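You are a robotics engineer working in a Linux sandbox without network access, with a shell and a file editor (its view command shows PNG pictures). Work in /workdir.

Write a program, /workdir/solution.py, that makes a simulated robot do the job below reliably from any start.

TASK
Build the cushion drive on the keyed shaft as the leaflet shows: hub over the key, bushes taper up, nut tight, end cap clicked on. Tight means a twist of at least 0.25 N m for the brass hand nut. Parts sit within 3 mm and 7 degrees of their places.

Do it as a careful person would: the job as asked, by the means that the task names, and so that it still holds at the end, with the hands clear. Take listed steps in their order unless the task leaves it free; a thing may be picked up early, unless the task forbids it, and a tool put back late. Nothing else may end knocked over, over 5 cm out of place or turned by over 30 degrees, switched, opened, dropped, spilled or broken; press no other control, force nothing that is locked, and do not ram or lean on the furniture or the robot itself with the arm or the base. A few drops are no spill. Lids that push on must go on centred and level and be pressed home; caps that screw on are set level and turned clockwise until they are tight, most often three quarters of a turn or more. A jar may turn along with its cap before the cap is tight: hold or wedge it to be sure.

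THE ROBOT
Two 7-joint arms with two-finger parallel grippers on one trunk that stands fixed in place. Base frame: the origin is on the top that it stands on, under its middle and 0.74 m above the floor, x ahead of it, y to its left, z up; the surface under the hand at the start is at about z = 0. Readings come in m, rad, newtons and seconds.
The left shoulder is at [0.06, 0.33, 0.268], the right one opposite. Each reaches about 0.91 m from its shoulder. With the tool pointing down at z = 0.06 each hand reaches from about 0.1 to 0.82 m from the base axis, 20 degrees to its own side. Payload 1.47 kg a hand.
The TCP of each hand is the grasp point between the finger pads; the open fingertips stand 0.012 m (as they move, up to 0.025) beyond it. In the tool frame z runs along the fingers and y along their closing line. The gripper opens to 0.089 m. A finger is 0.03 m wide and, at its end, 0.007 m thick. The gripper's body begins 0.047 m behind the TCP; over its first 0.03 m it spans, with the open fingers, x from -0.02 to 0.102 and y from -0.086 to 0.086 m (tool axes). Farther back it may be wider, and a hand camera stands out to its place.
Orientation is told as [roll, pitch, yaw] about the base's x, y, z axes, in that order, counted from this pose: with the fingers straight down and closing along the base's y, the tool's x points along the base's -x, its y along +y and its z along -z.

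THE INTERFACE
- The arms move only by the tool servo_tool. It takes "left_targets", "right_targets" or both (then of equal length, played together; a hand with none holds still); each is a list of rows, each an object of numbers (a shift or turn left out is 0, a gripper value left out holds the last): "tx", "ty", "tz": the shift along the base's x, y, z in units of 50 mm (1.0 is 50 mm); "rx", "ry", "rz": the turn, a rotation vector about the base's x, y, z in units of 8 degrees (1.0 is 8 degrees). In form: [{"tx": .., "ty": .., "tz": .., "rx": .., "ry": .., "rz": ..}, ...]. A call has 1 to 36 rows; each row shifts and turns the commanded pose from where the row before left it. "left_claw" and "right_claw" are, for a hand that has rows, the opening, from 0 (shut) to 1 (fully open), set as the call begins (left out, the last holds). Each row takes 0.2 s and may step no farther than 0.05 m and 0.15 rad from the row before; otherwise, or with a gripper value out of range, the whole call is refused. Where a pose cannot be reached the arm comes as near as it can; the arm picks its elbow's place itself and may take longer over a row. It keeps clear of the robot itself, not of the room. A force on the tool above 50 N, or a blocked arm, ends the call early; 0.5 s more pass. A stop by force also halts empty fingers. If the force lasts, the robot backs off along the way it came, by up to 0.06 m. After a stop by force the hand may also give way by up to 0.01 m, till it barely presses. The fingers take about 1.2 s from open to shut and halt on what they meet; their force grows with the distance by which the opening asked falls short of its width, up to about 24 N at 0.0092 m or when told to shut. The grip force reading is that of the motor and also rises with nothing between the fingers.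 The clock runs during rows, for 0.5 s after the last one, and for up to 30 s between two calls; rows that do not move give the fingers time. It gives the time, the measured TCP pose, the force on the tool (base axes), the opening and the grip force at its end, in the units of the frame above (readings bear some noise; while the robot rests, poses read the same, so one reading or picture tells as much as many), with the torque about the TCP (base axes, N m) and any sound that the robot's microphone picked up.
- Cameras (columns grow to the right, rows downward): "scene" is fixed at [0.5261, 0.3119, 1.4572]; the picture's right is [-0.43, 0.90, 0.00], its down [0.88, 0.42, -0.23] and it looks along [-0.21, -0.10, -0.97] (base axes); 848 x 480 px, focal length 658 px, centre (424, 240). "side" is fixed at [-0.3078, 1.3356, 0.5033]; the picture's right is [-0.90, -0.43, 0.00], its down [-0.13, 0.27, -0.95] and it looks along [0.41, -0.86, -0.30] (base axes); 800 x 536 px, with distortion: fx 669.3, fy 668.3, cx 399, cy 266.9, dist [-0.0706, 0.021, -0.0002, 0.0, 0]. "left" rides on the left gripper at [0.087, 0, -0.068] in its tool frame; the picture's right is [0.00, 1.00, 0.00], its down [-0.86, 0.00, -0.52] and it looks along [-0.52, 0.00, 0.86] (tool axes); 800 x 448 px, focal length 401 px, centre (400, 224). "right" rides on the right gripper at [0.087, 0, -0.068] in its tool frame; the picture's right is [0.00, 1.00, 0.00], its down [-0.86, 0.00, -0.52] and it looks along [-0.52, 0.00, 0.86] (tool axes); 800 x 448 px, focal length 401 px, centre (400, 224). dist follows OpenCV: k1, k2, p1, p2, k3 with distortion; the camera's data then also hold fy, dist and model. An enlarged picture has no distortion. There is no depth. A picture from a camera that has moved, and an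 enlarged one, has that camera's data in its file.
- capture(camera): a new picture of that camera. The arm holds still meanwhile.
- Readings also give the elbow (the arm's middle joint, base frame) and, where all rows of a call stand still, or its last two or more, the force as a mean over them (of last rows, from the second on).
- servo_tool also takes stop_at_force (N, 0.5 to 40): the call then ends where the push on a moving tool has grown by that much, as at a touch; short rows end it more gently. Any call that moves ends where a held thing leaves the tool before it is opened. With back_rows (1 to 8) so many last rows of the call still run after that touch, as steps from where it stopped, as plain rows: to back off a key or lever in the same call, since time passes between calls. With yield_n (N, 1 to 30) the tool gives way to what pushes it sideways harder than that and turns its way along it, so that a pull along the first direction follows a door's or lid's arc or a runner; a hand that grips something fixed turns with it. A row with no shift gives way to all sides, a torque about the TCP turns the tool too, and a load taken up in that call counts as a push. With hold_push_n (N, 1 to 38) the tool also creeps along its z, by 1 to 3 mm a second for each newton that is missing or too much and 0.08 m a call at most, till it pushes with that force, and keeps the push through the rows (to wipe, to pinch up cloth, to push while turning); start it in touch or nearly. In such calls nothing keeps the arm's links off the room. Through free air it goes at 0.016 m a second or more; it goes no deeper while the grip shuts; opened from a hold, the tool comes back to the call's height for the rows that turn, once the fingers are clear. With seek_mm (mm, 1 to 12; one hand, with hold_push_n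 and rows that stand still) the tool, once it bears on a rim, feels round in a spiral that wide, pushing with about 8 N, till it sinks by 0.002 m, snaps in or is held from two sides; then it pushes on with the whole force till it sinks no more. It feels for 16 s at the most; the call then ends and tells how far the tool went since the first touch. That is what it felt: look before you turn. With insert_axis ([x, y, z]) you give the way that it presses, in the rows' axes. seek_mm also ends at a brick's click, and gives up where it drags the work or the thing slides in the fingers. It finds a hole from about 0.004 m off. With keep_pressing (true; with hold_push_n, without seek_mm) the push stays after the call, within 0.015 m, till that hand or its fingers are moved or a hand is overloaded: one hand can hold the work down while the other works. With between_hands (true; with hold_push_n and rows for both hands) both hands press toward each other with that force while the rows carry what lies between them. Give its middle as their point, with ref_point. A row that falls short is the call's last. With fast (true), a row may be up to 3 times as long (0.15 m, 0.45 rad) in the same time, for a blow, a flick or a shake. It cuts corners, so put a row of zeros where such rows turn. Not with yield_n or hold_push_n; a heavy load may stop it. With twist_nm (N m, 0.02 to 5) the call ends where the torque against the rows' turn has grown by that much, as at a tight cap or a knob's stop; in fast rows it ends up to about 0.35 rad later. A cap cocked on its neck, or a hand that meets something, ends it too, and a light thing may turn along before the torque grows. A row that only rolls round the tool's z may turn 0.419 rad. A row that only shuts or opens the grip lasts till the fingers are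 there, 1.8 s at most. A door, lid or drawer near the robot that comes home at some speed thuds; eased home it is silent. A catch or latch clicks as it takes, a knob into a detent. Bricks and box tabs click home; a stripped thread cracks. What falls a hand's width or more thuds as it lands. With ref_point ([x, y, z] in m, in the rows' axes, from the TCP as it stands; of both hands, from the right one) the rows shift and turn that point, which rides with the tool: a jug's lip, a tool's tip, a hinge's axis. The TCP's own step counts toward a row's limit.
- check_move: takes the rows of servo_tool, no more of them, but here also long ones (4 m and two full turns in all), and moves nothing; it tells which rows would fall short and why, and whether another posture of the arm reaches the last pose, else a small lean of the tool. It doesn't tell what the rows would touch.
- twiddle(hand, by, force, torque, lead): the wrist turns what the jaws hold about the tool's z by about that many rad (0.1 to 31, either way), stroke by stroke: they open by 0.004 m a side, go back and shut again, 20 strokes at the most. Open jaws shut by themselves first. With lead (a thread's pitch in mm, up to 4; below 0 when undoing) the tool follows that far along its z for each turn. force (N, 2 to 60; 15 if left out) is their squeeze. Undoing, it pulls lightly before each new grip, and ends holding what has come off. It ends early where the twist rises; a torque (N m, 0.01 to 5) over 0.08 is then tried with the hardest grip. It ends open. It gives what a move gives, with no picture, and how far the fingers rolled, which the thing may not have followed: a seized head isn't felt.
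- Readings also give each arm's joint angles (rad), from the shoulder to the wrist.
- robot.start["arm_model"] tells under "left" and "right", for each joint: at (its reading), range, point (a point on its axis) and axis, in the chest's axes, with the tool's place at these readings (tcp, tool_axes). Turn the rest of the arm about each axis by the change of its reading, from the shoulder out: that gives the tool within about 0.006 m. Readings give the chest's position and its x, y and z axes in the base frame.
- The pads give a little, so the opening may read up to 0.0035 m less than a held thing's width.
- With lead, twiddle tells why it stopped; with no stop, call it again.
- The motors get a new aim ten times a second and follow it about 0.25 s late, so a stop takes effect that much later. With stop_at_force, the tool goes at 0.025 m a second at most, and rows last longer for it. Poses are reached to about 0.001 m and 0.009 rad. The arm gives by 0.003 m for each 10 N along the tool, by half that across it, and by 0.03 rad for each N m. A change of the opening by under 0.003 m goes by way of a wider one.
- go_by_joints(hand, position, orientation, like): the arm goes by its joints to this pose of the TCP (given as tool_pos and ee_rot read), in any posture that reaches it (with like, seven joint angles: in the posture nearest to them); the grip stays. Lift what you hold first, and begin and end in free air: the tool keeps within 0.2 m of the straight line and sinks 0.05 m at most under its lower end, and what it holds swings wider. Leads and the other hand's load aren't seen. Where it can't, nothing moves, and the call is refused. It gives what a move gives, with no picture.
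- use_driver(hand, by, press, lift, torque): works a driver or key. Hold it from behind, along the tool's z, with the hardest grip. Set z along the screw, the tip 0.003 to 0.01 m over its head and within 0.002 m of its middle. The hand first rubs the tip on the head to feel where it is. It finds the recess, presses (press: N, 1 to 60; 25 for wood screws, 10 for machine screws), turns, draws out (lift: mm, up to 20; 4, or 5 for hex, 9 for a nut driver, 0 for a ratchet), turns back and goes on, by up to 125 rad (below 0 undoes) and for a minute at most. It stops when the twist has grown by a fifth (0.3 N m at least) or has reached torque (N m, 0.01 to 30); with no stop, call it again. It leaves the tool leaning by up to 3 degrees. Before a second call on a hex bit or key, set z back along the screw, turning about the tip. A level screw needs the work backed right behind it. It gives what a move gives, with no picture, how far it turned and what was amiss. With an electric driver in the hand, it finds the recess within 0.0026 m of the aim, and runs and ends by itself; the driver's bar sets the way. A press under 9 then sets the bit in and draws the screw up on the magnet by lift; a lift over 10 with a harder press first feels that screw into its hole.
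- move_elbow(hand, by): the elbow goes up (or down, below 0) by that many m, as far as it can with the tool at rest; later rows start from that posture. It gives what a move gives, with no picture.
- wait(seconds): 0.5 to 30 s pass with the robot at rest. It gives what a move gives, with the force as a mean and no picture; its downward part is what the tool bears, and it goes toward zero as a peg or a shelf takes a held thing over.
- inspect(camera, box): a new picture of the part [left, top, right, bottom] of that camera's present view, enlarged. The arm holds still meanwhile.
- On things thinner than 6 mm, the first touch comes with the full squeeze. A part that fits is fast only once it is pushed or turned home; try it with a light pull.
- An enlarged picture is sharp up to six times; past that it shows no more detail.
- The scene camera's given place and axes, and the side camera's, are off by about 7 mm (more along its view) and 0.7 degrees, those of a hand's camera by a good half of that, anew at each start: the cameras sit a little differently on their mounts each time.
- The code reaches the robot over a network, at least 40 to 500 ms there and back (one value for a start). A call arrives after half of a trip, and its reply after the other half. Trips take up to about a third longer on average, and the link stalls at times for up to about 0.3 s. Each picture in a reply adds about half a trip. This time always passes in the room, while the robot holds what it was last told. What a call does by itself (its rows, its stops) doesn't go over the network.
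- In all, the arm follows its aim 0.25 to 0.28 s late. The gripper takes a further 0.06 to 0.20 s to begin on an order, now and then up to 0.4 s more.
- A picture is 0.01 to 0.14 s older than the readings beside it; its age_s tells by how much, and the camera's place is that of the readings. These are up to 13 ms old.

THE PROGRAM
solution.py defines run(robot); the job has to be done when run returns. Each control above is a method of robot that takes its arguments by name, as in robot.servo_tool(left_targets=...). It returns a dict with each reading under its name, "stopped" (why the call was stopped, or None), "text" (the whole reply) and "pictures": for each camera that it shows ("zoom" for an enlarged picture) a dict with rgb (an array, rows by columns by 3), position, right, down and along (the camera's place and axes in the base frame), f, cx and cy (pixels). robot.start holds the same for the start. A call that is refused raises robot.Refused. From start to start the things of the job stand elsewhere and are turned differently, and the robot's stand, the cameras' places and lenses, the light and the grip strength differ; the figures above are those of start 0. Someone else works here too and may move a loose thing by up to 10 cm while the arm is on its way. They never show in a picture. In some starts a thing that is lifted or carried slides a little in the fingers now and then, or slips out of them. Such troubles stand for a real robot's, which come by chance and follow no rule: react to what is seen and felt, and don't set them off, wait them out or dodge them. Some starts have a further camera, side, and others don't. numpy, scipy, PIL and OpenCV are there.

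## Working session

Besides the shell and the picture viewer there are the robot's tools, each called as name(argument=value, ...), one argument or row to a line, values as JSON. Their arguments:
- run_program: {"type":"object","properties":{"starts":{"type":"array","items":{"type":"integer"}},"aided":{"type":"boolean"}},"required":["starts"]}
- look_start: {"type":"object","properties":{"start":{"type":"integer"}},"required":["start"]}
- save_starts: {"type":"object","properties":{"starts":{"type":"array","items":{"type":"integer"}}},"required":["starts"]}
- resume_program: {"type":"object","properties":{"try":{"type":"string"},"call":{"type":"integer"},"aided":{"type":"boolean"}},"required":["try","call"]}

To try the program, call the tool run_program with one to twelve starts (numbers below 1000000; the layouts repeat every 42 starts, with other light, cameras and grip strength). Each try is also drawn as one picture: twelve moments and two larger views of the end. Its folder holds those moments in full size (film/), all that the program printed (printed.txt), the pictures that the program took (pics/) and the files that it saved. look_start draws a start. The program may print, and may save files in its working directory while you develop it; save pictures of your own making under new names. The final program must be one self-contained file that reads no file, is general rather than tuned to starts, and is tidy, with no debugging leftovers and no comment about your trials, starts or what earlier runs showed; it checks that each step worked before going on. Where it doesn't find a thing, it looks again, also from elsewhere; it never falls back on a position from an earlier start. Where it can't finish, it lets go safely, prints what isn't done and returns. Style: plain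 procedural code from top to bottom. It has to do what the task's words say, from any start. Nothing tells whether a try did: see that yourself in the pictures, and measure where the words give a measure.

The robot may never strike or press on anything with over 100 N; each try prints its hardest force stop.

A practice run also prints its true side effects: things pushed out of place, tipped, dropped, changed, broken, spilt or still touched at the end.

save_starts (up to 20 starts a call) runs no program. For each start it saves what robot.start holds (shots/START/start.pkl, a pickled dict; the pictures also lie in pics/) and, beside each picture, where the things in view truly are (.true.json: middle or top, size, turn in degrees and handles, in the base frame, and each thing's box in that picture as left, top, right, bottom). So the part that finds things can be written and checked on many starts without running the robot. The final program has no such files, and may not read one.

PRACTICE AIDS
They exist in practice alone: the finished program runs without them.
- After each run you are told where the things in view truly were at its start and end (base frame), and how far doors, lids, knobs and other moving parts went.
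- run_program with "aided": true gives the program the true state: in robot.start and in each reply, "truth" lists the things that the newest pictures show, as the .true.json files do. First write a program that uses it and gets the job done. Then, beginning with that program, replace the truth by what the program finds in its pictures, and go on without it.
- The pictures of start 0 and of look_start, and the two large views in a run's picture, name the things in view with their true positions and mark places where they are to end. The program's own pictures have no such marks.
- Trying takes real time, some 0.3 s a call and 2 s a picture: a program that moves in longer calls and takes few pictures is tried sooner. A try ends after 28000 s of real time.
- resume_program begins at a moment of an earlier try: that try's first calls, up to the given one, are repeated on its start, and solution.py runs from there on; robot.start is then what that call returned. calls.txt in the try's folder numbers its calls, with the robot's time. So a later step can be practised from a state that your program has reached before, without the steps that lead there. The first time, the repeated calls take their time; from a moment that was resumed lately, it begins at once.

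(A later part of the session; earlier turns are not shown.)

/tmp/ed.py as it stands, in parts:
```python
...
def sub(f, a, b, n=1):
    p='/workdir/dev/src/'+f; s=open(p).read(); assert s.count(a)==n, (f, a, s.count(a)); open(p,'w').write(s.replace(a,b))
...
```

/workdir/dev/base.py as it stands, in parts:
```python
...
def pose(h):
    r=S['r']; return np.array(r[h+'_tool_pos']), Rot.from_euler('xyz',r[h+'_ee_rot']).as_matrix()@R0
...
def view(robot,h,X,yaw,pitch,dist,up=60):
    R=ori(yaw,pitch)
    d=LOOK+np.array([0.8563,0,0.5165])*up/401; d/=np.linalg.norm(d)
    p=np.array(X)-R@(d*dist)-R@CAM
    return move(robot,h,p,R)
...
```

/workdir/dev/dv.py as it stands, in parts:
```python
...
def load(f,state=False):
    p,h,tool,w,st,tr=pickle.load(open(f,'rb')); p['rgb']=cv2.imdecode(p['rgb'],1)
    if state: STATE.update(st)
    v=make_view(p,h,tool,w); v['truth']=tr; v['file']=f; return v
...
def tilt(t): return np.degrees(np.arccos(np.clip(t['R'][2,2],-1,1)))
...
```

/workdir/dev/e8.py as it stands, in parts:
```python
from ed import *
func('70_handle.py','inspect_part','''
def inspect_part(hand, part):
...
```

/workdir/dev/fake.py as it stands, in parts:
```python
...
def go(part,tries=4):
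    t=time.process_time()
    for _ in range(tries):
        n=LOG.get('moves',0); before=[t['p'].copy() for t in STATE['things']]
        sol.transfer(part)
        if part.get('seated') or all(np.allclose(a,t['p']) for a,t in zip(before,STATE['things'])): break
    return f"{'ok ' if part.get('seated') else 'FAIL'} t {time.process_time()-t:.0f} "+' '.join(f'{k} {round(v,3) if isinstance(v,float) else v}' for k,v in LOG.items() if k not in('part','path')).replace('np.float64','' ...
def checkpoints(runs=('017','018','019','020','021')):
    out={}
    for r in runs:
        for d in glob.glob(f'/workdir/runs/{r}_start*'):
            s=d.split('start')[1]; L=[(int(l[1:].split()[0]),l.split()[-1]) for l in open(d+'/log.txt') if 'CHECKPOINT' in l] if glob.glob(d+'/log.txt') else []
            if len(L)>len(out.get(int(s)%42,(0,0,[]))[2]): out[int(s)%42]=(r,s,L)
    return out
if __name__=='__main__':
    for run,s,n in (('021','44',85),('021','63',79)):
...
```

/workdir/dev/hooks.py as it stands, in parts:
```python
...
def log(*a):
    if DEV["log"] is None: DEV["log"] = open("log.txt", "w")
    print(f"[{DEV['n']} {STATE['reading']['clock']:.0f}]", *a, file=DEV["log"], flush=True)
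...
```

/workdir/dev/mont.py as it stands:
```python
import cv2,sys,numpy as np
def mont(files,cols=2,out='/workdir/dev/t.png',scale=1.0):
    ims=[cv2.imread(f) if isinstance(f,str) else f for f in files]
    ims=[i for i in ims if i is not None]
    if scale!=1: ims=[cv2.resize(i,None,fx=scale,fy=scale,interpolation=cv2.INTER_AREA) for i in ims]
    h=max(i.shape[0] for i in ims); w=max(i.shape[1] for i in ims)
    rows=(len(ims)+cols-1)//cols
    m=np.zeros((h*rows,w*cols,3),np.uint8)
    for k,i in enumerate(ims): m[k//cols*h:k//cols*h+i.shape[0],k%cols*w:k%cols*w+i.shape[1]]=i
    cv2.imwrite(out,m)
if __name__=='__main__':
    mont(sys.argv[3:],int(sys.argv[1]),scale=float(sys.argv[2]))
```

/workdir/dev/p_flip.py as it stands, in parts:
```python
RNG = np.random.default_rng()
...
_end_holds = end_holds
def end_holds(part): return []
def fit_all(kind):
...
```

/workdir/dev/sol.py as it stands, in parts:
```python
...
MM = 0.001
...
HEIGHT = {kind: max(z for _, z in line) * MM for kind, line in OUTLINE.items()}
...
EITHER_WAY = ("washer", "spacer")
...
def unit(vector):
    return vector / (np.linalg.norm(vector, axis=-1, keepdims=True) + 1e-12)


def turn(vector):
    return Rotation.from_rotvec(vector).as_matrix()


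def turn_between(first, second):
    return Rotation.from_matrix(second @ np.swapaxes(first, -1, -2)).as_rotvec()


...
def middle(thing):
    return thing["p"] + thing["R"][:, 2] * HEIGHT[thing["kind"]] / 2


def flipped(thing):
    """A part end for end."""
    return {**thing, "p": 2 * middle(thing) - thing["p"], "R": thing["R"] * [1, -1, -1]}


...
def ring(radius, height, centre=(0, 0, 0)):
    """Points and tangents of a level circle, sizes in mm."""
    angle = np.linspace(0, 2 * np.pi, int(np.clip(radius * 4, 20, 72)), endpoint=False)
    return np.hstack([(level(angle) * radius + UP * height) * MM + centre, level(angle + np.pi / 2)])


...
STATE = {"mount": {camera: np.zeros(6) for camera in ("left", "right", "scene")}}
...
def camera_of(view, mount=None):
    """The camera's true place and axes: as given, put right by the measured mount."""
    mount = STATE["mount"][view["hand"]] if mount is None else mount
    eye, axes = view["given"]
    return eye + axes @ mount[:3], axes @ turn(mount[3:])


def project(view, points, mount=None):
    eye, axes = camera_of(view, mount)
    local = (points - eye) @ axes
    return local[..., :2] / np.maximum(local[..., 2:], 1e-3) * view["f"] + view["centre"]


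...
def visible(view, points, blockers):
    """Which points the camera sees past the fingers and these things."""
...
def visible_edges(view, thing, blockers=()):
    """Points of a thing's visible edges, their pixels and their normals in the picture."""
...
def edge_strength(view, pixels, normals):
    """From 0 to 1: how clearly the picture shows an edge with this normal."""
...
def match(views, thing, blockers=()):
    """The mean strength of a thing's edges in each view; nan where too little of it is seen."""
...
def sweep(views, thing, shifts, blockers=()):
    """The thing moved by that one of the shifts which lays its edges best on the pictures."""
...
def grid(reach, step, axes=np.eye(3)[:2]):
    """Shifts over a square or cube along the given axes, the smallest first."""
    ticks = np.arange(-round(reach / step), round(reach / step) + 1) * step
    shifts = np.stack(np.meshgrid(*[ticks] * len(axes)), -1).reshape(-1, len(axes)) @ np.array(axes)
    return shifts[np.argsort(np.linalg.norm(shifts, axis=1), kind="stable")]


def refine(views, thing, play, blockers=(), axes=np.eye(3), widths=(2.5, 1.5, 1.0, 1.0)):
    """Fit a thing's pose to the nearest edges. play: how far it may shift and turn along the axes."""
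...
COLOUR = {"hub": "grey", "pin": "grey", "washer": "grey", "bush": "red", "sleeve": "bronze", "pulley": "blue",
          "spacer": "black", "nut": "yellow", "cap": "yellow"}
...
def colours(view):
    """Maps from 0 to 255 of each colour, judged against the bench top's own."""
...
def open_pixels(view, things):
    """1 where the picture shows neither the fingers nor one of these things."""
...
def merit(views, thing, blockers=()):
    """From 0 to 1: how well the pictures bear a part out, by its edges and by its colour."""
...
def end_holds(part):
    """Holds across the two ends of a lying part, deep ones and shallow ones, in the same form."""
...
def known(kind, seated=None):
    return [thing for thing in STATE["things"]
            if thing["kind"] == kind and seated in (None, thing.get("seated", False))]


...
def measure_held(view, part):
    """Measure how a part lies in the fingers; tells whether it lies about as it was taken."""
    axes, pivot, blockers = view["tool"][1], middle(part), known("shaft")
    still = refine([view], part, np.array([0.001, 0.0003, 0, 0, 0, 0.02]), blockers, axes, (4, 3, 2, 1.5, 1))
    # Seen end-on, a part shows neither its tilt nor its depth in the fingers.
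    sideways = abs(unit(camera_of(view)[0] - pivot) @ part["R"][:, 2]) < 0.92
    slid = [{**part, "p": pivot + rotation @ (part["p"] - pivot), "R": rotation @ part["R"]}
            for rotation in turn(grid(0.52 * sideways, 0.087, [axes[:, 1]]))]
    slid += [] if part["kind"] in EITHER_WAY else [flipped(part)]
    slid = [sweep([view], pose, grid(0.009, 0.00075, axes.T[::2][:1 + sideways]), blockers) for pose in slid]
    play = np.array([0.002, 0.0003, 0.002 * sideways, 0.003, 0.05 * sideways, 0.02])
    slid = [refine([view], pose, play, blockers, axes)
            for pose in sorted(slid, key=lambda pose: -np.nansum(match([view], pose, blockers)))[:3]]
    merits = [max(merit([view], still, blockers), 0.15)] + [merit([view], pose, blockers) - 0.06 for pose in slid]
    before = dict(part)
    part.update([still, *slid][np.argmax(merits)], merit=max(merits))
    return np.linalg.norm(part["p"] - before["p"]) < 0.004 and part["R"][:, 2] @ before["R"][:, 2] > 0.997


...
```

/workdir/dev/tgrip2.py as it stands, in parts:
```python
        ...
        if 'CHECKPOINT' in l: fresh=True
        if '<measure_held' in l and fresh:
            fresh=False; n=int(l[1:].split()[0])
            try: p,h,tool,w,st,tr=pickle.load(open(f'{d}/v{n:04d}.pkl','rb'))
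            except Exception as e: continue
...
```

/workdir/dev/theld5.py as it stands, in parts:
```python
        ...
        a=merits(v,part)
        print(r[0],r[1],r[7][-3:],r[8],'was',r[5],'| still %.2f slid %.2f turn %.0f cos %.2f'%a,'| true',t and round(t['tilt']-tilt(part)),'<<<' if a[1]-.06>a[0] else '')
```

```bash
cd /workdir/dev; cat > hcases.py <<'E'
from dv import *
import re,os
def cases(runs=('017','018','019','020','021','027','028','029','030','031','032','033','034')):
    out=[]
    for r in runs:
        for d in sorted(glob.glob(f'/workdir/runs/{r}_start*')):
            if not os.path.exists(d+'/log.txt'): continue
            for l in open(d+'/log.txt'):
                if '<measure_held' in l:
                    n=int(l[1:].split()[0]); kind=re.search(r'\] (\w+) \[',l.split('turn')[1])[1]
                    if os.path.exists(f'{d}/v{n:04d}.pkl'): out.append((kind,f'{d}/v{n:04d}.pkl','> True' in l))
    return out
def held(f):
    v=load(f,True); return v,STATE['held'][v['hand']]
if __name__=='__main__':
    for kind,rs in (('cap',[9.5]),('spacer',[15.9]),('nut',[19.8]),('bush',[11]),('washer',[26]),('sleeve',[21])):
        zs=np.arange(0,HEIGHT[kind]/MM+.5,.25); tot=np.zeros(len(zs)); n=0
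        for k,f,ok in cases():
            if k!=kind or not ok or n>25: continue
            v,p=held(f)
            if tilt(p)>5: continue
            p=refine([v],p,np.array([0.001,0.0003,0.001,0,0,0]),[],v['tool'][1],(4,3,2,1.5,1))
            row=[]
            for z in zs:
                e=ring(rs[0]+.05,z); P=e[:,:3]@p['R'].T+p['p']; T=e[:,3:]@p['R'].T; s=visible(v,P,[p])
                px=project(v,P[s]); al=unit(project(v,P[s]+T[s]*1e-4)-px); row.append(edge_strength(v,px,al[:,::-1]*[1,-1]).mean() if s.any() else 0)
            tot+=row; n+=1
        print(kind,n,' '.join(f'{z:g}:{t:.2f}' for z,t in zip(zs,tot/n) if t>.1))
E
python3 hcases.py
```

```text
cap 26 0:0.59 0.25:0.57 0.5:0.53 0.75:0.46 1:0.37 1.25:0.28 1.5:0.23 1.75:0.19 2:0.16 2.25:0.15 2.5:0.14 2.75:0.14 3:0.14 3.25:0.17 3.5:0.23 3.75:0.27 4:0.29 4.25:0.34 4.5:0.36 4.75:0.34 5:0.32 5.25:0.34 5.5:0.30 5.75:0.23 6:0.16 6.25:0.14 6.5:0.14 6.75:0.14 7:0.14 7.25:0.15 7.5:0.17 7.75:0.18 8:0.17 8.25:0.16 8.5:0.16 8.75:0.16 9:0.17 9.25:0.17 9.5:0.16 9.75:0.15 10:0.13 10.25:0.12 10.5:0.11 10.75:0.10 11:0.10 11.25:0.11 11.5:0.11 11.75:0.13 12:0.17 12.25:0.24 12.5:0.30 12.75:0.31 13:0.35 13.25:0.44 13.5:0.47 13.75:0.45 14:0.37 14.25:0.28 14.5:0.20 14.75:0.16 15:0.13 15.25:0.12 15.5:0.12 15.75:0.12 16:0.13 16.25:0.12 16.5:0.11
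spacer 26 0:0.37 0.25:0.43 0.5:0.48 0.75:0.56 1:0.63 1.25:0.69 1.5:0.72 1.75:0.73 2:0.72 2.25:0.68 2.5:0.63 2.75:0.57 3:0.51 3.25:0.46 3.5:0.41 3.75:0.35 4:0.31 4.25:0.27 4.5:0.24 4.75:0.22 5:0.20 5.25:0.19 5.5:0.18 5.75:0.17 6:0.16 6.25:0.15 6.5:0.14 6.75:0.13 7:0.12 7.25:0.11 7.5:0.10 15.75:0.11 16:0.16 16.25:0.33 16.5:0.37 16.75:0.37 17:0.35 17.25:0.29
nut 26 0:0.14 0.25:0.14 0.5:0.15 0.75:0.15 1:0.15 1.25:0.15 1.5:0.16 1.75:0.17 2:0.18 2.25:0.19 2.5:0.22 2.75:0.24 3:0.27 3.25:0.30 3.5:0.34 3.75:0.38 4:0.42 4.25:0.45 4.5:0.48 4.75:0.50 5:0.51 5.25:0.51 5.5:0.49 5.75:0.46 6:0.42 6.25:0.37 6.5:0.33 6.75:0.30 7:0.26 7.25:0.22 7.5:0.19 7.75:0.17 8:0.16 8.25:0.14 8.5:0.13 8.75:0.12 9:0.12 9.25:0.12 9.5:0.12 9.75:0.11 10:0.11 10.25:0.11 10.5:0.11 10.75:0.11 11:0.11 11.25:0.11 11.5:0.11 11.75:0.11 12:0.12 12.25:0.12 12.5:0.13 12.75:0.13 13:0.14 13.25:0.14 13.5:0.14 13.75:0.15 14:0.16 14.25:0.19 14.5:0.20 14.75:0.21 15:0.23 15.25:0.26 15.5:0.31 15.75:0.35 16:0.43 16.25:0.46 16.5:0.46 16.75:0.45
bush 26 0:0.67 0.25:0.68 0.5:0.67 0.75:0.65 1:0.62 1.25:0.56 1.5:0.48 1.75:0.39 2:0.29 2.25:0.21 2.5:0.16 2.75:0.14 3:0.13 3.25:0.12 3.5:0.11 3.75:0.11 4:0.11 4.25:0.11 4.5:0.12 4.75:0.12 5:0.12 5.25:0.12 5.5:0.12 5.75:0.12 6:0.11 6.25:0.11 6.5:0.10 16:0.11 16.25:0.11 16.5:0.12 16.75:0.12 17:0.14 17.25:0.14 17.5:0.15 17.75:0.14 18:0.14 18.25:0.15 18.5:0.17 18.75:0.17 19:0.22 19.25:0.22 19.5:0.20 19.75:0.17 20:0.13 20.25:0.10
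washer 26 0:0.56 0.25:0.61 0.5:0.63 0.75:0.64 1:0.62 1.25:0.59 1.5:0.56 1.75:0.51 2:0.45 2.25:0.40 2.5:0.35 2.75:0.31 3:0.28 3.25:0.25 3.5:0.23 3.75:0.22 4:0.21 4.25:0.20 4.5:0.20 4.75:0.20 5:0.20 5.25:0.22 5.5:0.24 5.75:0.27 6:0.31 6.25:0.36 6.5:0.43 6.75:0.49 7:0.55 7.25:0.59 7.5:0.60 7.75:0.57 8:0.52 8.25:0.46
sleeve 26 3.5:0.26 3.75:0.27 4:0.29 4.25:0.32 4.5:0.36 4.75:0.40 5:0.43 5.25:0.45 5.5:0.45 5.75:0.44 6:0.42 6.25:0.40 6.5:0.38 6.75:0.38 7:0.37 7.25:0.37 7.5:0.37 7.75:0.37 8:0.36 8.25:0.36 8.5:0.35 8.75:0.35 9:0.34 9.25:0.34 9.5:0.33 9.75:0.32 10:0.31 10.25:0.31 10.5:0.30 10.75:0.29 11:0.28 11.25:0.28 11.5:0.28 11.75:0.27 12:0.27 12.25:0.27 12.5:0.27 12.75:0.26 13:0.26 13.25:0.26 13.5:0.25 13.75:0.25 14:0.24 14.25:0.23 14.5:0.23 14.75:0.22 15:0.22 15.25:0.21 15.5:0.20 15.75:0.20 16:0.20 16.25:0.19 16.5:0.19 16.75:0.19 17:0.19 17.25:0.19 17.5:0.19 17.75:0.19 18:0.19 18.25:0.19 18.5:0.19 18.75:0.19 19:0.19 19.25:0.19 19.5:0.19 19.75:0.19 20:0.19 20.25:0.19 20.5:0.19 20.75:0.19 21:0.19 21.25:0.19 21.5:0.19 21.75:0.20 22:0.20 22.25:0.20 22.5:0.20 22.75:0.20 23:0.20 23.25:0.20 23.5:0.20 23.75:0.20 24:0.20 24.25:0.20 24.5:0.19 24.75:0.19 25:0.19 25.25:0.19 25.5:0.18 25.75:0.17 26:0.17 26.25:0.16 26.5:0.15 26.75:0.15 27:0.14 27.25:0.14 27.5:0.13 27.75:0.13 28:0.12 28.25:0.12 28.5:0.11 28.75:0.10 36:0.11 36.25:0.16 36.5:0.22 36.75:0.33 37:0.44 37.25:0.51 37.5:0.50 37.75:0.47 38:0.41 38.25:0.35
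```

```bash
cd /workdir/dev; cat > t.py <<'E'
from hcases import *
ims=[]
C=[(k,f,ok) for k,f,ok in cases(('020','021','027','029')) if k=='cap']
for k,f,ok in C[:24]:
    v,p=held(f); px=project(v,middle(p)); r=55
    raw=cv2.resize(cv2.getRectSubPix(v['rgb'][:,:,::-1].copy(),(2*r,2*r),tuple(map(float,np.round(px)-.5))),(210,210),interpolation=cv2.INTER_CUBIC)
    cv2.putText(raw,f[18:-4].replace('start',''),(5,15),0,.5,(0,255,0),1); ims.append(raw)
mont(ims,6,scale=1)
E
python3 t.py
```

```text
(no output)
```

View /workdir/dev/t.png

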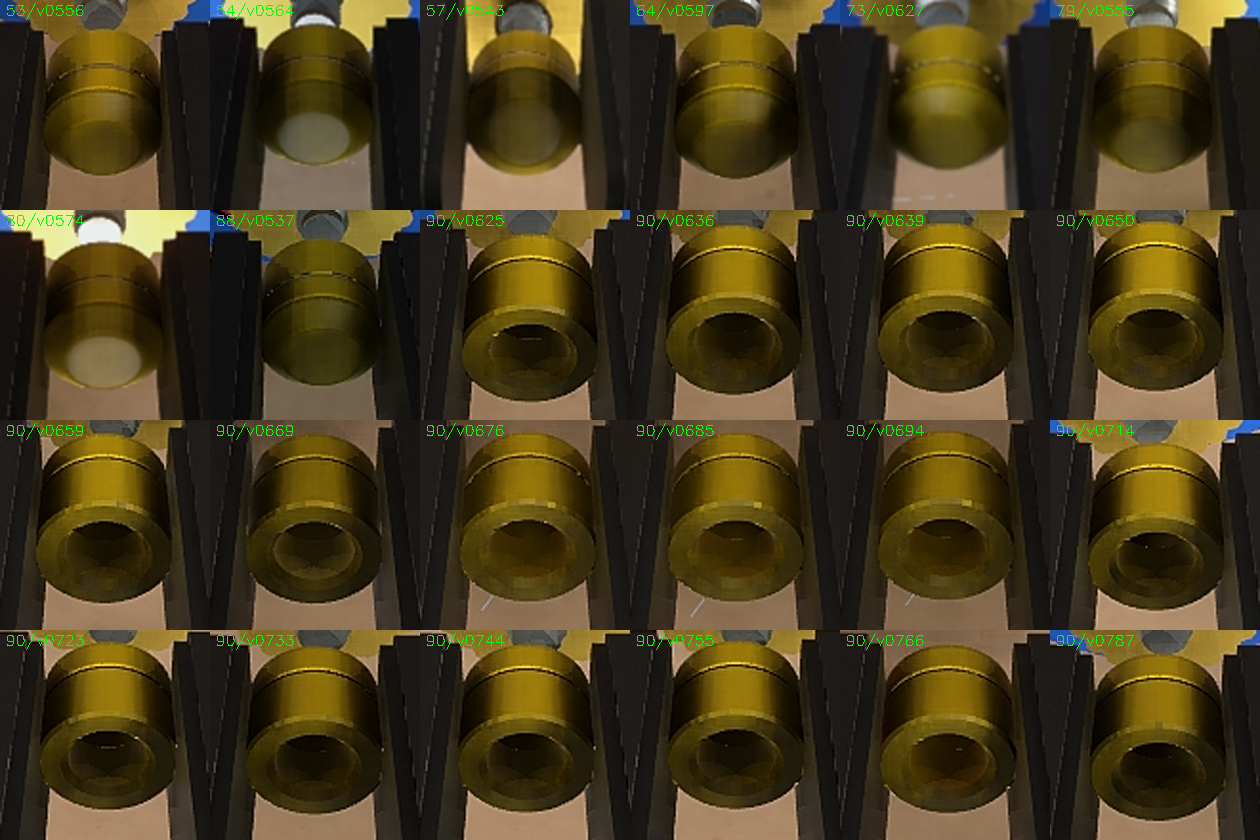

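```bash
cd /workdir/dev; cat > t.py <<'E'
from hcases import *
zs=np.arange(0,17,.25); rows=[]
C=[(k,f,ok) for k,f,ok in cases(('020','021','027','029')) if k=='cap' and ok and 'start90' not in f and 'start120' not in f]
for k,f,ok in C:
    v,p=held(f); p=refine([v],p,np.array([0.001,0.0003,0.0005,0,0,0]),[],v['tool'][1],(4,3,2,1.5,1)); row=[]
    for z in zs:
        e=ring(9.55,z); P=e[:,:3]@p['R'].T+p['p']; T=e[:,3:]@p['R'].T; s=visible(v,P,[p])
        px=project(v,P[s]); al=unit(project(v,P[s]+T[s]*1e-4)-px); row.append(edge_strength(v,px,al[:,::-1]*[1,-1]).mean() if s.any() else 0)
    row=np.array(row); m=(zs>5)&(zs<11.5); print(f[14:],zs[m][row[m].argmax()],round(row[m].max(),2)); rows.append(row)
print(' '.join(f'{z:g}:{t:.2f}' for z,t in zip(zs,np.mean(rows,0))))
E
python3 t.py
```

```text
020_start53/v0556.pkl 9.25 0.41
020_start54/v0564.pkl 7.5 0.2
020_start57/v0543.pkl 7.5 0.35
020_start64/v0597.pkl 9.0 0.36
020_start73/v0627.pkl 8.0 0.26
020_start79/v0555.pkl 7.75 0.28
020_start80/v0574.pkl 7.5 0.23
027_start88/v0537.pkl 9.5 0.25
027_start93/v0597.pkl 8.0 0.28
027_start94/v0647.pkl 9.5 0.37
027_start98/v0550.pkl 8.0 0.33
029_start111/v0586.pkl 9.0 0.16
029_start113/v0551.pkl 9.25 0.59
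029_start114/v0545.pkl 9.25 0.56
029_start116/v0582.pkl 8.75 0.28
029_start117/v0628.pkl 11.25 0.3
029_start123/v0532.pkl 7.5 0.25
0:0.63 0.25:0.63 0.5:0.60 0.75:0.56 1:0.48 1.25:0.39 1.5:0.31 1.75:0.25 2:0.20 2.25:0.18 2.5:0.17 2.75:0.16 3:0.15 3.25:0.15 3.5:0.14 3.75:0.13 4:0.13 4.25:0.14 4.5:0.14 4.75:0.13 5:0.13 5.25:0.13 5.5:0.13 5.75:0.13 6:0.13 6.25:0.13 6.5:0.13 6.75:0.14 7:0.16 7.25:0.19 7.5:0.24 7.75:0.28 8:0.28 8.25:0.25 8.5:0.24 8.75:0.25 9:0.28 9.25:0.29 9.5:0.27 9.75:0.23 10:0.18 10.25:0.14 10.5:0.13 10.75:0.12 11:0.12 11.25:0.12 11.5:0.12 11.75:0.12 12:0.13 12.25:0.16 12.5:0.21 12.75:0.26 13:0.31 13.25:0.38 13.5:0.40 13.75:0.39 14:0.35 14.25:0.30 14.5:0.25 14.75:0.20 15:0.16 15.25:0.14 15.5:0.12 15.75:0.11 16:0.10 16.25:0.09 16.5:0.08 16.75:0.08
```

```bash
cd /workdir/dev; cat > theld6.py <<'E'
from hcases import *
def cands(view,part):
    axes, pivot, blockers = view["tool"][1], middle(part), known("shaft")
    still = refine([view], part, np.array([0.001, 0.0003, 0, 0, 0, 0.02]), blockers, axes, (4, 3, 2, 1.5, 1))
    sideways = abs(unit(camera_of(view)[0] - pivot) @ part["R"][:, 2]) < 0.92
    slid = [{**part, "p": pivot + rotation @ (part["p"] - pivot), "R": rotation @ part["R"]} for rotation in turn(grid(0.52 * sideways, 0.087, [axes[:, 1]]))]
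    slid += [] if part["kind"] in EITHER_WAY else [flipped(part)]
    slid = [sweep([view], pose, grid(0.009, 0.00075, axes.T[::2][:1 + sideways]), blockers) for pose in slid]
    play = np.array([0.002, 0.0003, 0.002 * sideways, 0.003, 0.05 * sideways, 0.02])
    slid = [refine([view], pose, play, blockers, axes) for pose in sorted(slid, key=lambda pose: -np.nansum(match([view], pose, blockers)))[:3]]
    return [still,*slid]
out=[]
for k,f,ok in cases(sys.argv[2].split(',')):
    v,p=held(f); c=cands(v,p); b=known('shaft')
    t=[x for x in v['truth'] or [] if NAME.get(x['name'])==k]; t=min(t,key=lambda x:np.linalg.norm(x['centre']-middle(p)),default=None)
    col=colours(v)[COLOUR[k]]/255.; free=open_pixels(v,[]); rows=[]
    for q in c:
        sil=(free>open_pixels(v,[q])); _,px,nr=visible_edges(v,q,b)
        rows.append(dict(m=merit([v],q,b),area=sil.sum(),cov=col[sil].sum(),n=len(px),shift=(middle(q)-middle(p))@v['tool'][1],turn=np.linalg.norm(turn_between(p['R'],q['R'])[:]),
          err=t and np.linalg.norm(t['centre']-middle(q)),terr=t and abs(t['tilt']-tilt(q)),q=q))
    out.append((k,f,ok,rows))
pickle.dump(out,open(sys.argv[1],'wb'))
E
(python3 theld6.py /tmp/hA.pkl 017,018,019,020,029 &  python3 theld6.py /tmp/hB.pkl 021,027,028; wait) 2>&1 | tail -3
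```

```text
(no output)
```

```bash
cd /workdir/dev; cat > t.py <<'E'
from dv import *
D=pickle.load(open('/tmp/hA.pkl','rb'))+pickle.load(open('/tmp/hB.pkl','rb'))
print(len(D))
for k,f,ok,R in D:
    s=R[0]; b=max(R[1:],key=lambda r:r['m'])
    far=np.linalg.norm(b['shift']-s['shift'])>.0015 or b['turn']>.06
    if b['m']-s['m']>.03 and far and 'start90' not in f and not ('028_' in f and k in('bush','cap','nut')):
        reg=lambda r:(2*r['cov']-r['area'])/s['area']
        print(k,f[14:-4].replace('_start','/'),'still %.2f slid %.2f'%(s['m'],b['m']),'reg %.2f %.2f'%(reg(s),reg(b)),'n',s['n'],b['n'],(b['shift']*1000).round(),round(np.degrees(b['turn'])),'err',s['err'] and (round(s['err']*1000,1),round(s['terr']),round(b['err']*1000,1),round(b['terr'])))
E
python3 t.py | sed 's/np.float64//g'
```

```text
978
hub 017/42/v0088 still 0.31 slid 0.53 reg 0.75 0.76 n 548 553 [-0.  0.  2.] 1 err ((2.1), 1, (0.2), 0)
pin 017/42/v0274 still 0.41 slid 0.44 reg 0.34 0.35 n 131 129 [-2. -0.  1.] 2 err ((0.6), 0, (2.2), 2)
bush 017/42/v0337 still 0.55 slid 0.59 reg 0.81 0.83 n 174 174 [-2.  0.  2.] 0 err ((0.9), 1, (3.1), 0)
spacer 017/42/v0551 still 0.51 slid 0.57 reg 0.66 0.68 n 292 292 [-1. -0.  2.] 0 err None
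bush 017/49/v0327 still 0.38 slid 0.42 reg 0.75 0.78 n 176 176 [-2.  0.  2.] 0 err ((1.3), 0, (3.3), 0)
bush 017/49/v0375 still 0.55 slid 0.59 reg 0.81 0.84 n 172 158 [-2.  0.  2.] 0 err ((1.3), 0, (3.7), 0)
bush 017/49/v0395 still 0.54 slid 0.58 reg 0.81 0.83 n 174 174 [-2.  0.  2.] 0 err ((1.0), 0, (3.4), 0)
bush 017/49/v0415 still 0.41 slid 0.45 reg 0.87 0.88 n 174 174 [-2.  0.  2.] 1 err ((1.5), 2, (4.3), 1)
bush 017/49/v0436 still 0.56 slid 0.60 reg 0.77 0.80 n 160 160 [-2.  0.  3.] 0 err ((0.6), 0, (3.5), 0)
bush 017/49/v0456 still 0.52 slid 0.56 reg 0.80 0.83 n 174 174 [-2.  0.  2.] 0 err ((0.3), 0, (2.7), 0)
bush 017/49/v0485 still 0.53 slid 0.58 reg 0.80 0.83 n 174 158 [-2.  0.  2.] 1 err ((0.9), 1, (3.3), 0)
bush 017/49/v0505 still 0.54 slid 0.58 reg 0.80 0.82 n 174 174 [-1.  0.  2.] 0 err ((0.8), 0, (2.8), 0)
bush 017/49/v0525 still 0.55 slid 0.59 reg 0.78 0.81 n 159 174 [-2.  0.  3.] 0 err ((0.8), 0, (3.6), 0)
bush 017/49/v0543 still 0.55 slid 0.59 reg 0.80 0.83 n 160 156 [-2.  0.  2.] 1 err ((1.0), 1, (3.7), 0)
bush 017/49/v0563 still 0.51 slid 0.56 reg 0.81 0.84 n 174 169 [-2.  0.  2.] 0 err ((0.7), 0, (2.9), 0)
bush 017/49/v0603 still 0.53 slid 0.57 reg 0.80 0.83 n 174 174 [-2.  0.  2.] 0 err ((0.7), 0, (2.9), 0)
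bush 017/49/v0643 still 0.53 slid 0.59 reg 0.78 0.81 n 170 158 [-2.  1.  2.] 0 err ((0.4), 0, (3.2), 0)
bush 017/49/v0663 still 0.53 slid 0.59 reg 0.80 0.83 n 162 158 [-3.  0.  3.] 0 err ((0.8), 0, (3.6), 0)
pin 017/53/v0175 still 0.35 slid 0.40 reg 0.05 0.05 n 130 133 [ 7. -0. -5.] 5 err ((12.7), 3, (4.2), 2)
pin 017/53/v0236 still 0.00 slid 0.22 reg 0.93 0.97 n 12 29 [-9. -0.  5.] 20 err ((0.8), 0, (11.0), 19)
bush 017/53/v0493 still 0.36 slid 0.44 reg 0.68 0.71 n 162 165 [-2.  0.  3.] 0 err ((2.9), 2, (2.4), 2)
pin 017/62/v0101 still 0.44 slid 0.47 reg -0.13 -0.12 n 150 150 [-1. -0.  1.] 0 err ((1.6), 0, (0.5), 1)
pin 017/62/v0143 still 0.44 slid 0.52 reg 0.88 0.73 n 47 42 [ 8. -0. -4.] 29 err ((1.5), 1, (7.9), 28)
bush 017/62/v0339 still 0.07 slid 0.45 reg 0.62 0.85 n 173 170 [-3.  0. -2.] 3 err ((4.8), 4, (2.4), 1)
bush 017/62/v0362 still 0.38 slid 0.42 reg 0.80 0.81 n 174 174 [-2.  0.  2.] 0 err ((0.6), 1, (2.4), 1)
spacer 017/62/v0461 still 0.37 slid 0.43 reg 0.66 0.68 n 291 291 [-2.  0.  2.] 0 err None
bush 017/68/v0342 still 0.38 slid 0.42 reg 0.73 0.75 n 174 172 [-2.  1.  1.] 0 err ((0.7), 0, (2.3), 0)
spacer 017/68/v0462 still 0.43 slid 0.51 reg 0.79 0.80 n 256 246 [-1.  1.  1.] 0 err None
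pin 017/73/v0204 still 0.13 slid 0.49 reg 0.13 0.01 n 162 127 [-8.  0. -9.] 30 err ((12.4), 30, (0.2), 0)
pin 017/73/v0252 still 0.23 slid 0.31 reg -0.04 -0.09 n 148 143 [-1.  0.  4.] 5 err ((2.4), 6, (2.0), 1)
spacer 020/53/v0473 still 0.40 slid 0.43 reg 0.88 0.88 n 268 272 [-0.  0.  1.] 1 err None
bush 020/54/v0237 still 0.37 slid 0.40 reg 0.75 0.77 n 161 159 [-2. -1.  1.] 0 err ((1.2), 1, (2.8), 1)
spacer 020/54/v0475 still 0.14 slid 0.40 reg 0.65 0.69 n 294 293 [-1.  0.  3.] 0 err None
pin 020/57/v0147 still 0.50 slid 0.54 reg 0.31 0.29 n 126 132 [-1.  0.  2.] 1 err ((1.2), 1, (1.9), 1)
bush 020/57/v0237 still 0.52 slid 0.56 reg 0.77 0.80 n 174 175 [-1. -0.  2.] 1 err ((1.4), 2, (1.5), 2)
bush 020/57/v0280 still 0.50 slid 0.55 reg 0.80 0.82 n 174 174 [-2. -0.  2.] 0 err ((1.1), 0, (2.3), 0)
bush 020/57/v0350 still 0.46 slid 0.52 reg 0.78 0.81 n 174 175 [-2. -0.  2.] 0 err ((0.7), 1, (2.6), 1)
spacer 020/57/v0458 still 0.39 slid 0.43 reg 0.69 0.71 n 292 292 [-2. -0.  2.] 1 err None
bush 020/64/v0316 still 0.41 slid 0.45 reg 0.73 0.76 n 174 174 [-2. -1.  2.] 0 err ((0.6), 1, (3.3), 0)
pulley 020/64/v0471 still 0.31 slid 0.67 reg 0.68 0.72 n 753 800 [ 0. -0.  3.] 0 err ((3.0), 0, (0.7), 0)
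cap 020/64/v0597 still 0.26 slid 0.29 reg 0.90 0.91 n 101 100 [-0. -0. -1.] 8 err None
bush 020/73/v0311 still 0.50 slid 0.54 reg 0.82 0.84 n 161 161 [-1. -0.  2.] 1 err ((0.9), 1, (3.2), 0)
bush 020/73/v0357 still 0.41 slid 0.46 reg 0.77 0.80 n 162 161 [-2. -1.  2.] 0 err ((0.5), 1, (2.9), 1)
bush 020/73/v0378 still 0.44 slid 0.47 reg 0.83 0.85 n 174 172 [-2.  0.  2.] 0 err ((0.6), 1, (2.9), 1)
bush 020/73/v0400 still 0.40 slid 0.44 reg 0.88 0.88 n 161 162 [-2.  1.  2.] 0 err ((0.8), 1, (3.1), 1)
bush 020/73/v0426 still 0.35 slid 0.39 reg 0.81 0.82 n 174 173 [-2. -0.  2.] 0 err ((0.5), 0, (3.5), 0)
spacer 020/73/v0526 still 0.43 slid 0.48 reg 0.49 0.51 n 287 287 [-1.  0.  2.] 1 err None
spacer 020/79/v0478 still 0.34 slid 0.41 reg 0.63 0.67 n 291 291 [-1. -0.  3.] 1 err None
bush 020/80/v0279 still 0.45 slid 0.49 reg 0.78 0.80 n 159 159 [-2.  1.  1.] 0 err ((0.7), 0, (1.8), 0)
spacer 020/80/v0488 still 0.39 slid 0.43 reg 0.68 0.70 n 292 292 [-1.  0.  2.] 0 err None
pin 029/113/v0106 still 0.35 slid 0.41 reg 0.24 0.25 n 117 118 [-2.  0.  2.] 0 err None
pin 029/113/v0152 still 0.35 slid 0.39 reg 0.41 0.39 n 123 126 [-3. -0.  3.] 0 err None
bush 029/113/v0245 still 0.40 slid 0.44 reg 0.72 0.74 n 176 176 [-2. -0.  2.] 0 err None
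bush 029/113/v0294 still 0.42 slid 0.46 reg 0.68 0.70 n 175 165 [-2. -1.  2.] 0 err None
spacer 029/113/v0467 still 0.34 slid 0.38 reg 0.67 0.69 n 291 291 [-1.  0.  2.] 0 err None
pin 029/114/v0153 still 0.47 slid 0.51 reg 0.38 0.38 n 122 133 [-4. -0.  4.] 6 err None
bush 029/114/v0237 still 0.43 slid 0.48 reg 0.77 0.80 n 176 166 [-2. -0.  2.] 0 err None
bush 029/114/v0257 still 0.38 slid 0.42 reg 0.75 0.78 n 176 176 [-2.  0.  2.] 0 err None
spacer 029/114/v0459 still 0.37 slid 0.44 reg 0.67 0.69 n 291 288 [-2.  1.  2.] 0 err None
pin 029/116/v0106 still 0.37 slid 0.41 reg -0.12 -0.11 n 133 123 [-1.  0.  1.] 1 err None
pin 029/117/v0193 still 0.42 slid 0.46 reg 0.20 0.18 n 133 132 [-0.  0.  1.] 0 err None
pin 029/117/v0260 still 0.36 slid 0.40 reg 0.39 0.28 n 130 126 [-8.  0.  6.] 5 err None
bush 029/117/v0280 still 0.47 slid 0.51 reg 0.78 0.80 n 174 174 [-2.  0.  2.] 0 err None
bush 029/117/v0327 still 0.41 slid 0.45 reg 0.82 0.84 n 173 173 [-2.  1.  2.] 0 err None
bush 029/117/v0396 still 0.44 slid 0.47 reg 0.89 0.89 n 173 174 [-1.  0.  1.] 0 err None
sleeve 029/117/v0421 still 0.50 slid 0.53 reg 0.82 0.84 n 431 425 [-0.  0.  1.] 1 err None
bush 029/120/v0244 still 0.40 slid 0.44 reg 0.82 0.84 n 174 174 [-2. -0.  2.] 0 err None
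bush 029/120/v0339 still 0.43 slid 0.46 reg 0.82 0.84 n 174 174 [-2.  1.  1.] 0 err None
bush 029/120/v0367 still 0.15 slid 0.39 reg 0.80 0.91 n 174 174 [-2. -0. -1.] 1 err None
spacer 029/120/v0473 still 0.43 slid 0.52 reg 0.72 0.45 n 256 224 [ 3. -0.  9.] 29 err None
spacer 029/120/v0476 still 0.22 slid 0.49 reg 0.84 1.03 n 192 255 [-0. -0. -5.] 29 err None
cap 029/120/v0559 still 0.36 slid 0.50 reg 0.79 0.79 n 88 95 [-4.  0.  7.] 9 err None
bush 029/123/v0244 still 0.45 slid 0.50 reg 0.80 0.82 n 162 161 [-2. -0.  2.] 0 err None
bush 021/43/v0299 still 0.51 slid 0.55 reg 0.79 0.83 n 165 166 [-2.  0.  2.] 0 err ((1.0), 0, (2.2), 0)
bush 021/43/v0392 still 0.42 slid 0.45 reg 0.86 0.87 n 174 164 [-2.  0.  2.] 0 err ((0.4), 0, (2.7), 1)
bush 021/45/v0325 still 0.42 slid 0.46 reg 0.81 0.84 n 159 161 [-2.  1.  2.] 0 err ((0.6), 0, (2.8), 0)
bush 021/45/v0370 still 0.54 slid 0.58 reg 0.81 0.83 n 170 171 [-3. -0.  2.] 1 err ((0.7), 0, (3.2), 1)
hub 021/49/v0075 still 0.21 slid 0.39 reg 0.79 0.83 n 556 560 [ 1. -0.  8.] 1 err ((8.5), 1, (0.6), 0)
hub 021/49/v0078 still 0.32 slid 0.36 reg 0.85 0.85 n 564 567 [0. 0. 1.] 1 err ((2.0), 0, (0.6), 0)
bush 021/49/v0276 still 0.38 slid 0.41 reg 0.81 0.84 n 175 174 [-3.  0.  2.] 1 err ((0.2), 1, (2.7), 0)
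bush 021/49/v0325 still 0.34 slid 0.38 reg 0.88 0.88 n 174 163 [-2. -0.  2.] 1 err ((0.8), 0, (3.1), 1)
bush 021/49/v0373 still 0.33 slid 0.39 reg 0.53 0.62 n 182 162 [-5. -0.  7.] 179 err ((3.5), 8, (6.1), 170)
bush 021/70/v0349 still 0.43 slid 0.47 reg 0.80 0.82 n 174 174 [-2.  0.  2.] 0 err ((0.7), 0, (3.0), 0)
bush 021/70/v0391 still 0.39 slid 0.50 reg 0.81 0.86 n 171 169 [-2. -0.  2.] 4 err ((1.4), 5, (3.5), 0)
bush 021/70/v0414 still 0.43 slid 0.47 reg 0.83 0.85 n 174 174 [-2.  0.  2.] 0 err ((0.7), 0, (3.1), 0)
bush 021/77/v0347 still 0.46 slid 0.50 reg 0.75 0.77 n 174 174 [-2.  0.  2.] 0 err ((0.9), 0, (2.3), 1)
bush 021/77/v0438 still 0.49 slid 0.52 reg 0.62 0.65 n 196 195 [-1.  0.  2.] 0 err ((1.4), 0, (2.9), 0)
bush 021/77/v0471 still 0.40 slid 0.57 reg 0.89 0.88 n 170 174 [-3.  0.  4.] 7 err ((2.9), 8, (2.9), 1)
cap 027/88/v0537 still 0.32 slid 0.35 reg 0.89 0.87 n 102 102 [ 1.  0. -2.] 1 err None
pin 027/92/v0208 still 0.22 slid 0.46 reg 0.21 0.25 n 119 125 [-3.  0.  6.] 5 err ((4.9), 5, (1.5), 0)
pin 027/92/v0258 still 0.28 slid 0.45 reg 0.28 0.29 n 131 130 [-0.  0.  4.] 0 err ((3.7), 1, (0.8), 1)
bush 027/92/v0304 still 0.41 slid 0.45 reg 0.83 0.84 n 172 163 [-2. -0.  1.] 0 err ((1.1), 0, (2.6), 0)
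bush 027/92/v0349 still 0.42 slid 0.45 reg 0.78 0.80 n 153 154 [-2.  1.  1.] 0 err ((0.6), 0, (2.4), 0)
spacer 027/92/v0519 still 0.41 slid 0.55 reg 0.51 0.54 n 271 274 [-2.  0.  2.] 0 err None
nut 027/92/v0568 still 0.23 slid 0.49 reg 0.14 0.19 n 164 254 [-2. -0. -0.] 179 err None
pin 027/93/v0167 still 0.42 slid 0.46 reg 0.19 0.09 n 125 120 [-1. -0.  8.] 32 err ((0.5), 1, (7.7), 32)
bush 027/93/v0256 still 0.40 slid 0.43 reg 0.83 0.84 n 159 159 [-2. -1.  1.] 0 err ((1.2), 0, (3.2), 0)
bush 027/93/v0278 still 0.47 slid 0.51 reg 0.80 0.82 n 168 169 [-2.  0.  2.] 1 err ((0.4), 1, (2.5), 1)
spacer 027/93/v0498 still 0.40 slid 0.45 reg 0.61 0.63 n 289 289 [-1. -0.  2.] 0 err None
bush 027/94/v0285 still 0.43 slid 0.46 reg 0.82 0.85 n 174 174 [-2. -0.  2.] 0 err ((0.4), 0, (2.5), 0)
bush 027/94/v0451 still 0.27 slid 0.53 reg 0.78 0.84 n 170 174 [-3. -0.  5.] 4 err ((4.5), 5, (2.0), 1)
bush 027/94/v0480 still 0.30 slid 0.51 reg 0.83 0.85 n 169 173 [-4.  0.  4.] 10 err ((4.2), 10, (2.4), 0)
washer 027/94/v0535 still 0.56 slid 0.62 reg 0.56 0.56 n 303 303 [-0.  0.  1.] 1 err ((0.3), 0, (1.6), 1)
spacer 027/94/v0560 still 0.44 slid 0.48 reg 0.67 0.69 n 292 291 [-1.  0.  1.] 0 err None
cap 027/94/v0647 still 0.33 slid 0.40 reg 0.90 0.81 n 101 101 [ 9. -0. -3.] 20 err None
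hub 027/97/v0079 still 0.20 slid 0.52 reg 0.75 0.78 n 538 557 [ 1. -0.  3.] 0 err ((3.3), 0, (0.8), 0)
pin 027/98/v0137 still 0.40 slid 0.44 reg 0.68 0.67 n 124 125 [0. 0. 1.] 0 err ((1.2), 0, (1.0), 0)
pin 027/98/v0159 still 0.47 slid 0.51 reg 0.25 0.24 n 123 132 [-3. -0.  3.] 4 err ((0.6), 0, (4.8), 4)
bush 027/98/v0340 still 0.44 slid 0.48 reg 0.87 0.88 n 174 174 [-2.  0.  2.] 0 err ((0.9), 1, (2.7), 1)
sleeve 027/98/v0386 still 0.35 slid 0.61 reg 0.81 0.83 n 451 451 [-0. -0.  3.] 0 err ((2.9), 0, (0.8), 0)
spacer 027/98/v0462 still 0.43 slid 0.48 reg 0.66 0.68 n 289 289 [-1. -0.  2.] 0 err None
pin 028/101/v0151 still 0.37 slid 0.45 reg -0.17 -0.18 n 133 139 [-1.  0.  3.] 2 err ((2.2), 3, (1.8), 1)
washer 028/101/v0665 still 0.25 slid 0.54 reg 0.54 0.58 n 303 302 [-0.  0.  4.] 1 err ((3.8), 0, (1.1), 1)
spacer 028/101/v0692 still 0.33 slid 0.37 reg 0.63 0.66 n 289 288 [-1.  0.  2.] 1 err None
spacer 028/102/v0590 still 0.52 slid 0.56 reg 0.30 0.32 n 291 288 [-1.  0.  2.] 0 err None
hub 028/108/v0090 still 0.16 slid 0.44 reg 0.78 0.76 n 540 546 [1. 1. 3.] 3 err ((3.6), 2, (0.5), 0)
pin 028/108/v0260 still 0.22 slid 0.40 reg 0.80 0.82 n 105 107 [1. 1. 2.] 1 err ((2.8), 0, (1.0), 1)
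pin 028/108/v0283 still 0.16 slid 0.48 reg 0.29 0.77 n 121 137 [-0. -0. 11.] 2 err ((10.9), 1, (0.8), 1)
spacer 028/108/v1108 still 0.33 slid 0.37 reg 0.68 0.71 n 288 288 [-1.  0.  2.] 0 err None
spacer 028/109/v0885 still 0.36 slid 0.40 reg 0.64 0.67 n 290 288 [-2.  1.  2.] 1 err None
spacer 028/136/v0846 still 0.42 slid 0.46 reg 0.65 0.67 n 288 291 [-0. -0.  1.] 0 err None
```

```bash
cd /workdir/dev; cat > t.py <<'E'
from dv import *
D=pickle.load(open('/tmp/hA.pkl','rb'))+pickle.load(open('/tmp/hB.pkl','rb'))
def pick(R,a,b,c):
    s=R[0]; sc=[max(s['m'],.15)]+[r['m']-a-b*np.linalg.norm(r['shift'])-c*abs(np.sin(r['turn'])) for r in R[1:]]
    return int(np.argmax(sc))
for a,b,c in ((.06,0,0),(.05,10,.2),(.04,10,.2),(.04,12,.15),(.03,12,.2),(.05,8,.2)):
    E=np.array([(R[pick(R,a,b,c)]['err']*1000,R[pick(R,a,b,c)]['terr']) for k,f,ok,R in D if R[0]['err'] is not None and R[0]['err']<.03 and '028_' not in f])
    E2=np.array([(R[pick(R,a,b,c)]['err']*1000,R[pick(R,a,b,c)]['terr']) for k,f,ok,R in D if R[0]['err'] is not None and R[0]['err']<.03 and '028_' in f])
    print((a,b,c),len(E),E.mean(0),(E[:,0]>2.5).sum(),(E[:,0]>4).sum(),(E[:,1]>4).sum(),(E[:,1]>9).sum(),'| 028',E2.mean(0),(E2[:,0]>4).sum(),(E2[:,1]>9).sum())
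for k,f,ok,R in D:
    i,j=pick(R,.06,0,0),pick(R,.04,10,.2)
    if i!=j and (np.linalg.norm(R[i]['shift']-R[j]['shift'])>.001) and 'start90' not in f: print(k,f[14:-4],*[f"| m {r['m']:.2f} {(r['shift']*1000).round()} {np.degrees(r['turn']):.0f} err {r['err'] and round(r['err']*1000,1)} {r['err'] and round(r['terr'])}" for r in (R[i],R[j])])
E
python3 t.py | sed 's/np.float64//g'
```

```text
(0.06, 0, 0) 419 [1.0158 1.0478] 13 5 4 4 | 028 [1.8784 5.1028] 21 21
(0.05, 10, 0.2) 419 [0.9696 0.5683] 11 2 3 1 | 028 [1.9935 4.4305] 31 20
(0.04, 10, 0.2) 419 [0.9703 0.5688] 11 2 3 1 | 028 [1.941  4.3893] 28 20
(0.04, 12, 0.15) 419 [0.9675 0.5627] 11 2 3 1 | 028 [2.0245 4.3923] 33 20
(0.03, 12, 0.2) 419 [0.9703 0.5688] 11 2 3 1 | 028 [1.9595 4.3771] 29 20
(0.05, 8, 0.2) 419 [0.9696 0.5683] 11 2 3 1 | 028 [1.9094 4.4297] 26 20
spacer 017_start42/v0551 | m 0.51 [ 1. -0.  0.] 0 err None None | m 0.57 [-1. -0.  2.] 0 err None None
bush 017_start49/v0663 | m 0.59 [-3.  0.  3.] 0 err 3.6 0 | m 0.53 [-1.  0.  0.] 0 err 0.8 0
pin 017_start53/v0236 | m 0.22 [-9. -0.  5.] 20 err 11.0 19 | m 0.00 [ 0.  0. -0.] 0 err 0.8 0
bush 017_start53/v0493 | m 0.44 [-2.  0.  3.] 0 err 2.4 2 | m 0.36 [1. 0. 0.] 0 err 2.9 2
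pin 017_start62/v0143 | m 0.52 [ 8. -0. -4.] 29 err 7.9 28 | m 0.44 [-0.  0. -0.] 0 err 1.5 1
pin 017_start73/v0204 | m 0.49 [-8.  0. -9.] 30 err 0.2 0 | m 0.49 [-10.   0.  -7.] 27 err 2.0 3
pin 017_start73/v0252 | m 0.31 [-1.  0.  4.] 5 err 2.0 1 | m 0.23 [1. 0. 0.] 0 err 2.4 6
spacer 020_start79/v0478 | m 0.41 [-1. -0.  3.] 1 err None None | m 0.34 [2. 0. 0.] 0 err None None
spacer 029_start114/v0459 | m 0.44 [-2.  1.  2.] 0 err None None | m 0.37 [0. 0. 0.] 0 err None None
spacer 029_start120/v0473 | m 0.52 [ 3. -0.  9.] 29 err None None | m 0.43 [ 0. -0.  0.] 0 err None None
cap 029_start120/v0559 | m 0.50 [-4.  0.  7.] 9 err None None | m 0.36 [ 0. -1.  0.] 0 err None None
pulley 021_start43/v0474 | m 0.62 [ 1. -0.  0.] 0 err 1.2 0 | m 0.67 [-0. -0.  1.] 0 err 0.6 0
bush 021_start49/v0373 | m 0.39 [-5. -0.  7.] 179 err 6.1 170 | m 0.33 [1. 0. 0.] 0 err 3.5 8
washer 027_start94/v0535 | m 0.56 [1. 0. 0.] 0 err 0.3 0 | m 0.62 [-0.  0.  1.] 0 err 1.2 0
cap 027_start94/v0647 | m 0.40 [ 9. -0. -3.] 20 err None None | m 0.33 [-0. -0. -0.] 0 err None None
cap 028_start102/v0889 | m 0.35 [-7.  0. -8.] 28 err None None | m 0.28 [-2.  0. -0.] 0 err None None
cap 028_start102/v0987 | m 0.45 [ 6.  0. -2.] 27 err None None | m 0.28 [ 0. -0.  0.] 0 err None None
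bush 028_start108/v0559 | m 0.37 [-5.  0.  7.] 2 err 3.0 1 | m 0.25 [ 0. -0.  0.] 0 err 6.0 1
bush 028_start108/v0565 | m 0.40 [-5.  0.  7.] 2 err 2.8 1 | m 0.28 [0. 0. 0.] 0 err 5.8 1
bush 028_start108/v0620 | m 0.40 [-6.  0.  8.] 3 err 2.6 1 | m 0.26 [ 0. -0. -0.] 0 err 7.4 2
bush 028_start108/v0838 | m 0.41 [-6.  0.  7.] 2 err 2.7 1 | m 0.28 [-0. -0. -0.] 0 err 5.7 1
bush 028_start108/v0847 | m 0.39 [-5.  0.  7.] 2 err 3.5 1 | m 0.28 [0. 0. 0.] 0 err 5.2 1
bush 028_start108/v0855 | m 0.40 [-5.  0.  7.] 1 err 2.3 1 | m 0.28 [0. 0. 0.] 0 err 6.1 0
bush 028_start108/v0864 | m 0.39 [-6. -0.  7.] 2 err 2.8 1 | m 0.27 [-0. -0.  0.] 0 err 5.7 1
bush 028_start108/v0871 | m 0.38 [-5.  0.  7.] 1 err 3.3 1 | m 0.27 [ 0. -0.  0.] 0 err 5.3 0
bush 028_start109/v0677 | m 0.51 [-7.  0.  9.] 14 err 11.5 14 | m 0.40 [-1.  0.  0.] 0 err 0.9 0
cap 028_start136/v1004 | m 0.35 [ 6. -0.  4.] 4 err None None | m 0.24 [-0. -0.  0.] 0 err None None
```

```bash
cd /workdir/dev; python3 - <<'E'
from ed import *
sub('70_handle.py','''    merits = [max(merit([view], still, blockers), 0.15)] + [merit([view], pose, blockers) - 0.06 for pose in slid]
''','''    # The farther a part would have had to slide and turn, the better the picture has to bear that out.
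    merits = [max(merit([view], still, blockers), 0.15)]
    merits += [merit([view], pose, blockers) - 0.05 - 8 * np.linalg.norm(middle(pose) - pivot)
               - 0.2 * np.linalg.norm(np.cross(pose["R"][:, 2], part["R"][:, 2])) for pose in slid]
''')
s=open('p_flip.py').read()
s=s.replace("def end_holds(part): return []","NO_END = RNG.random() < .3\ndef end_holds(part): return [] if NO_END else _end_holds(part)")
open('p_flip.py','w').write(s)
E
./build.sh /workdir/dev/p_flip.py; python3 lint.py sol.py x
```

```text
unused ['distance_table', 'fixed_edges', 'run']
long [] 1893 lines
```

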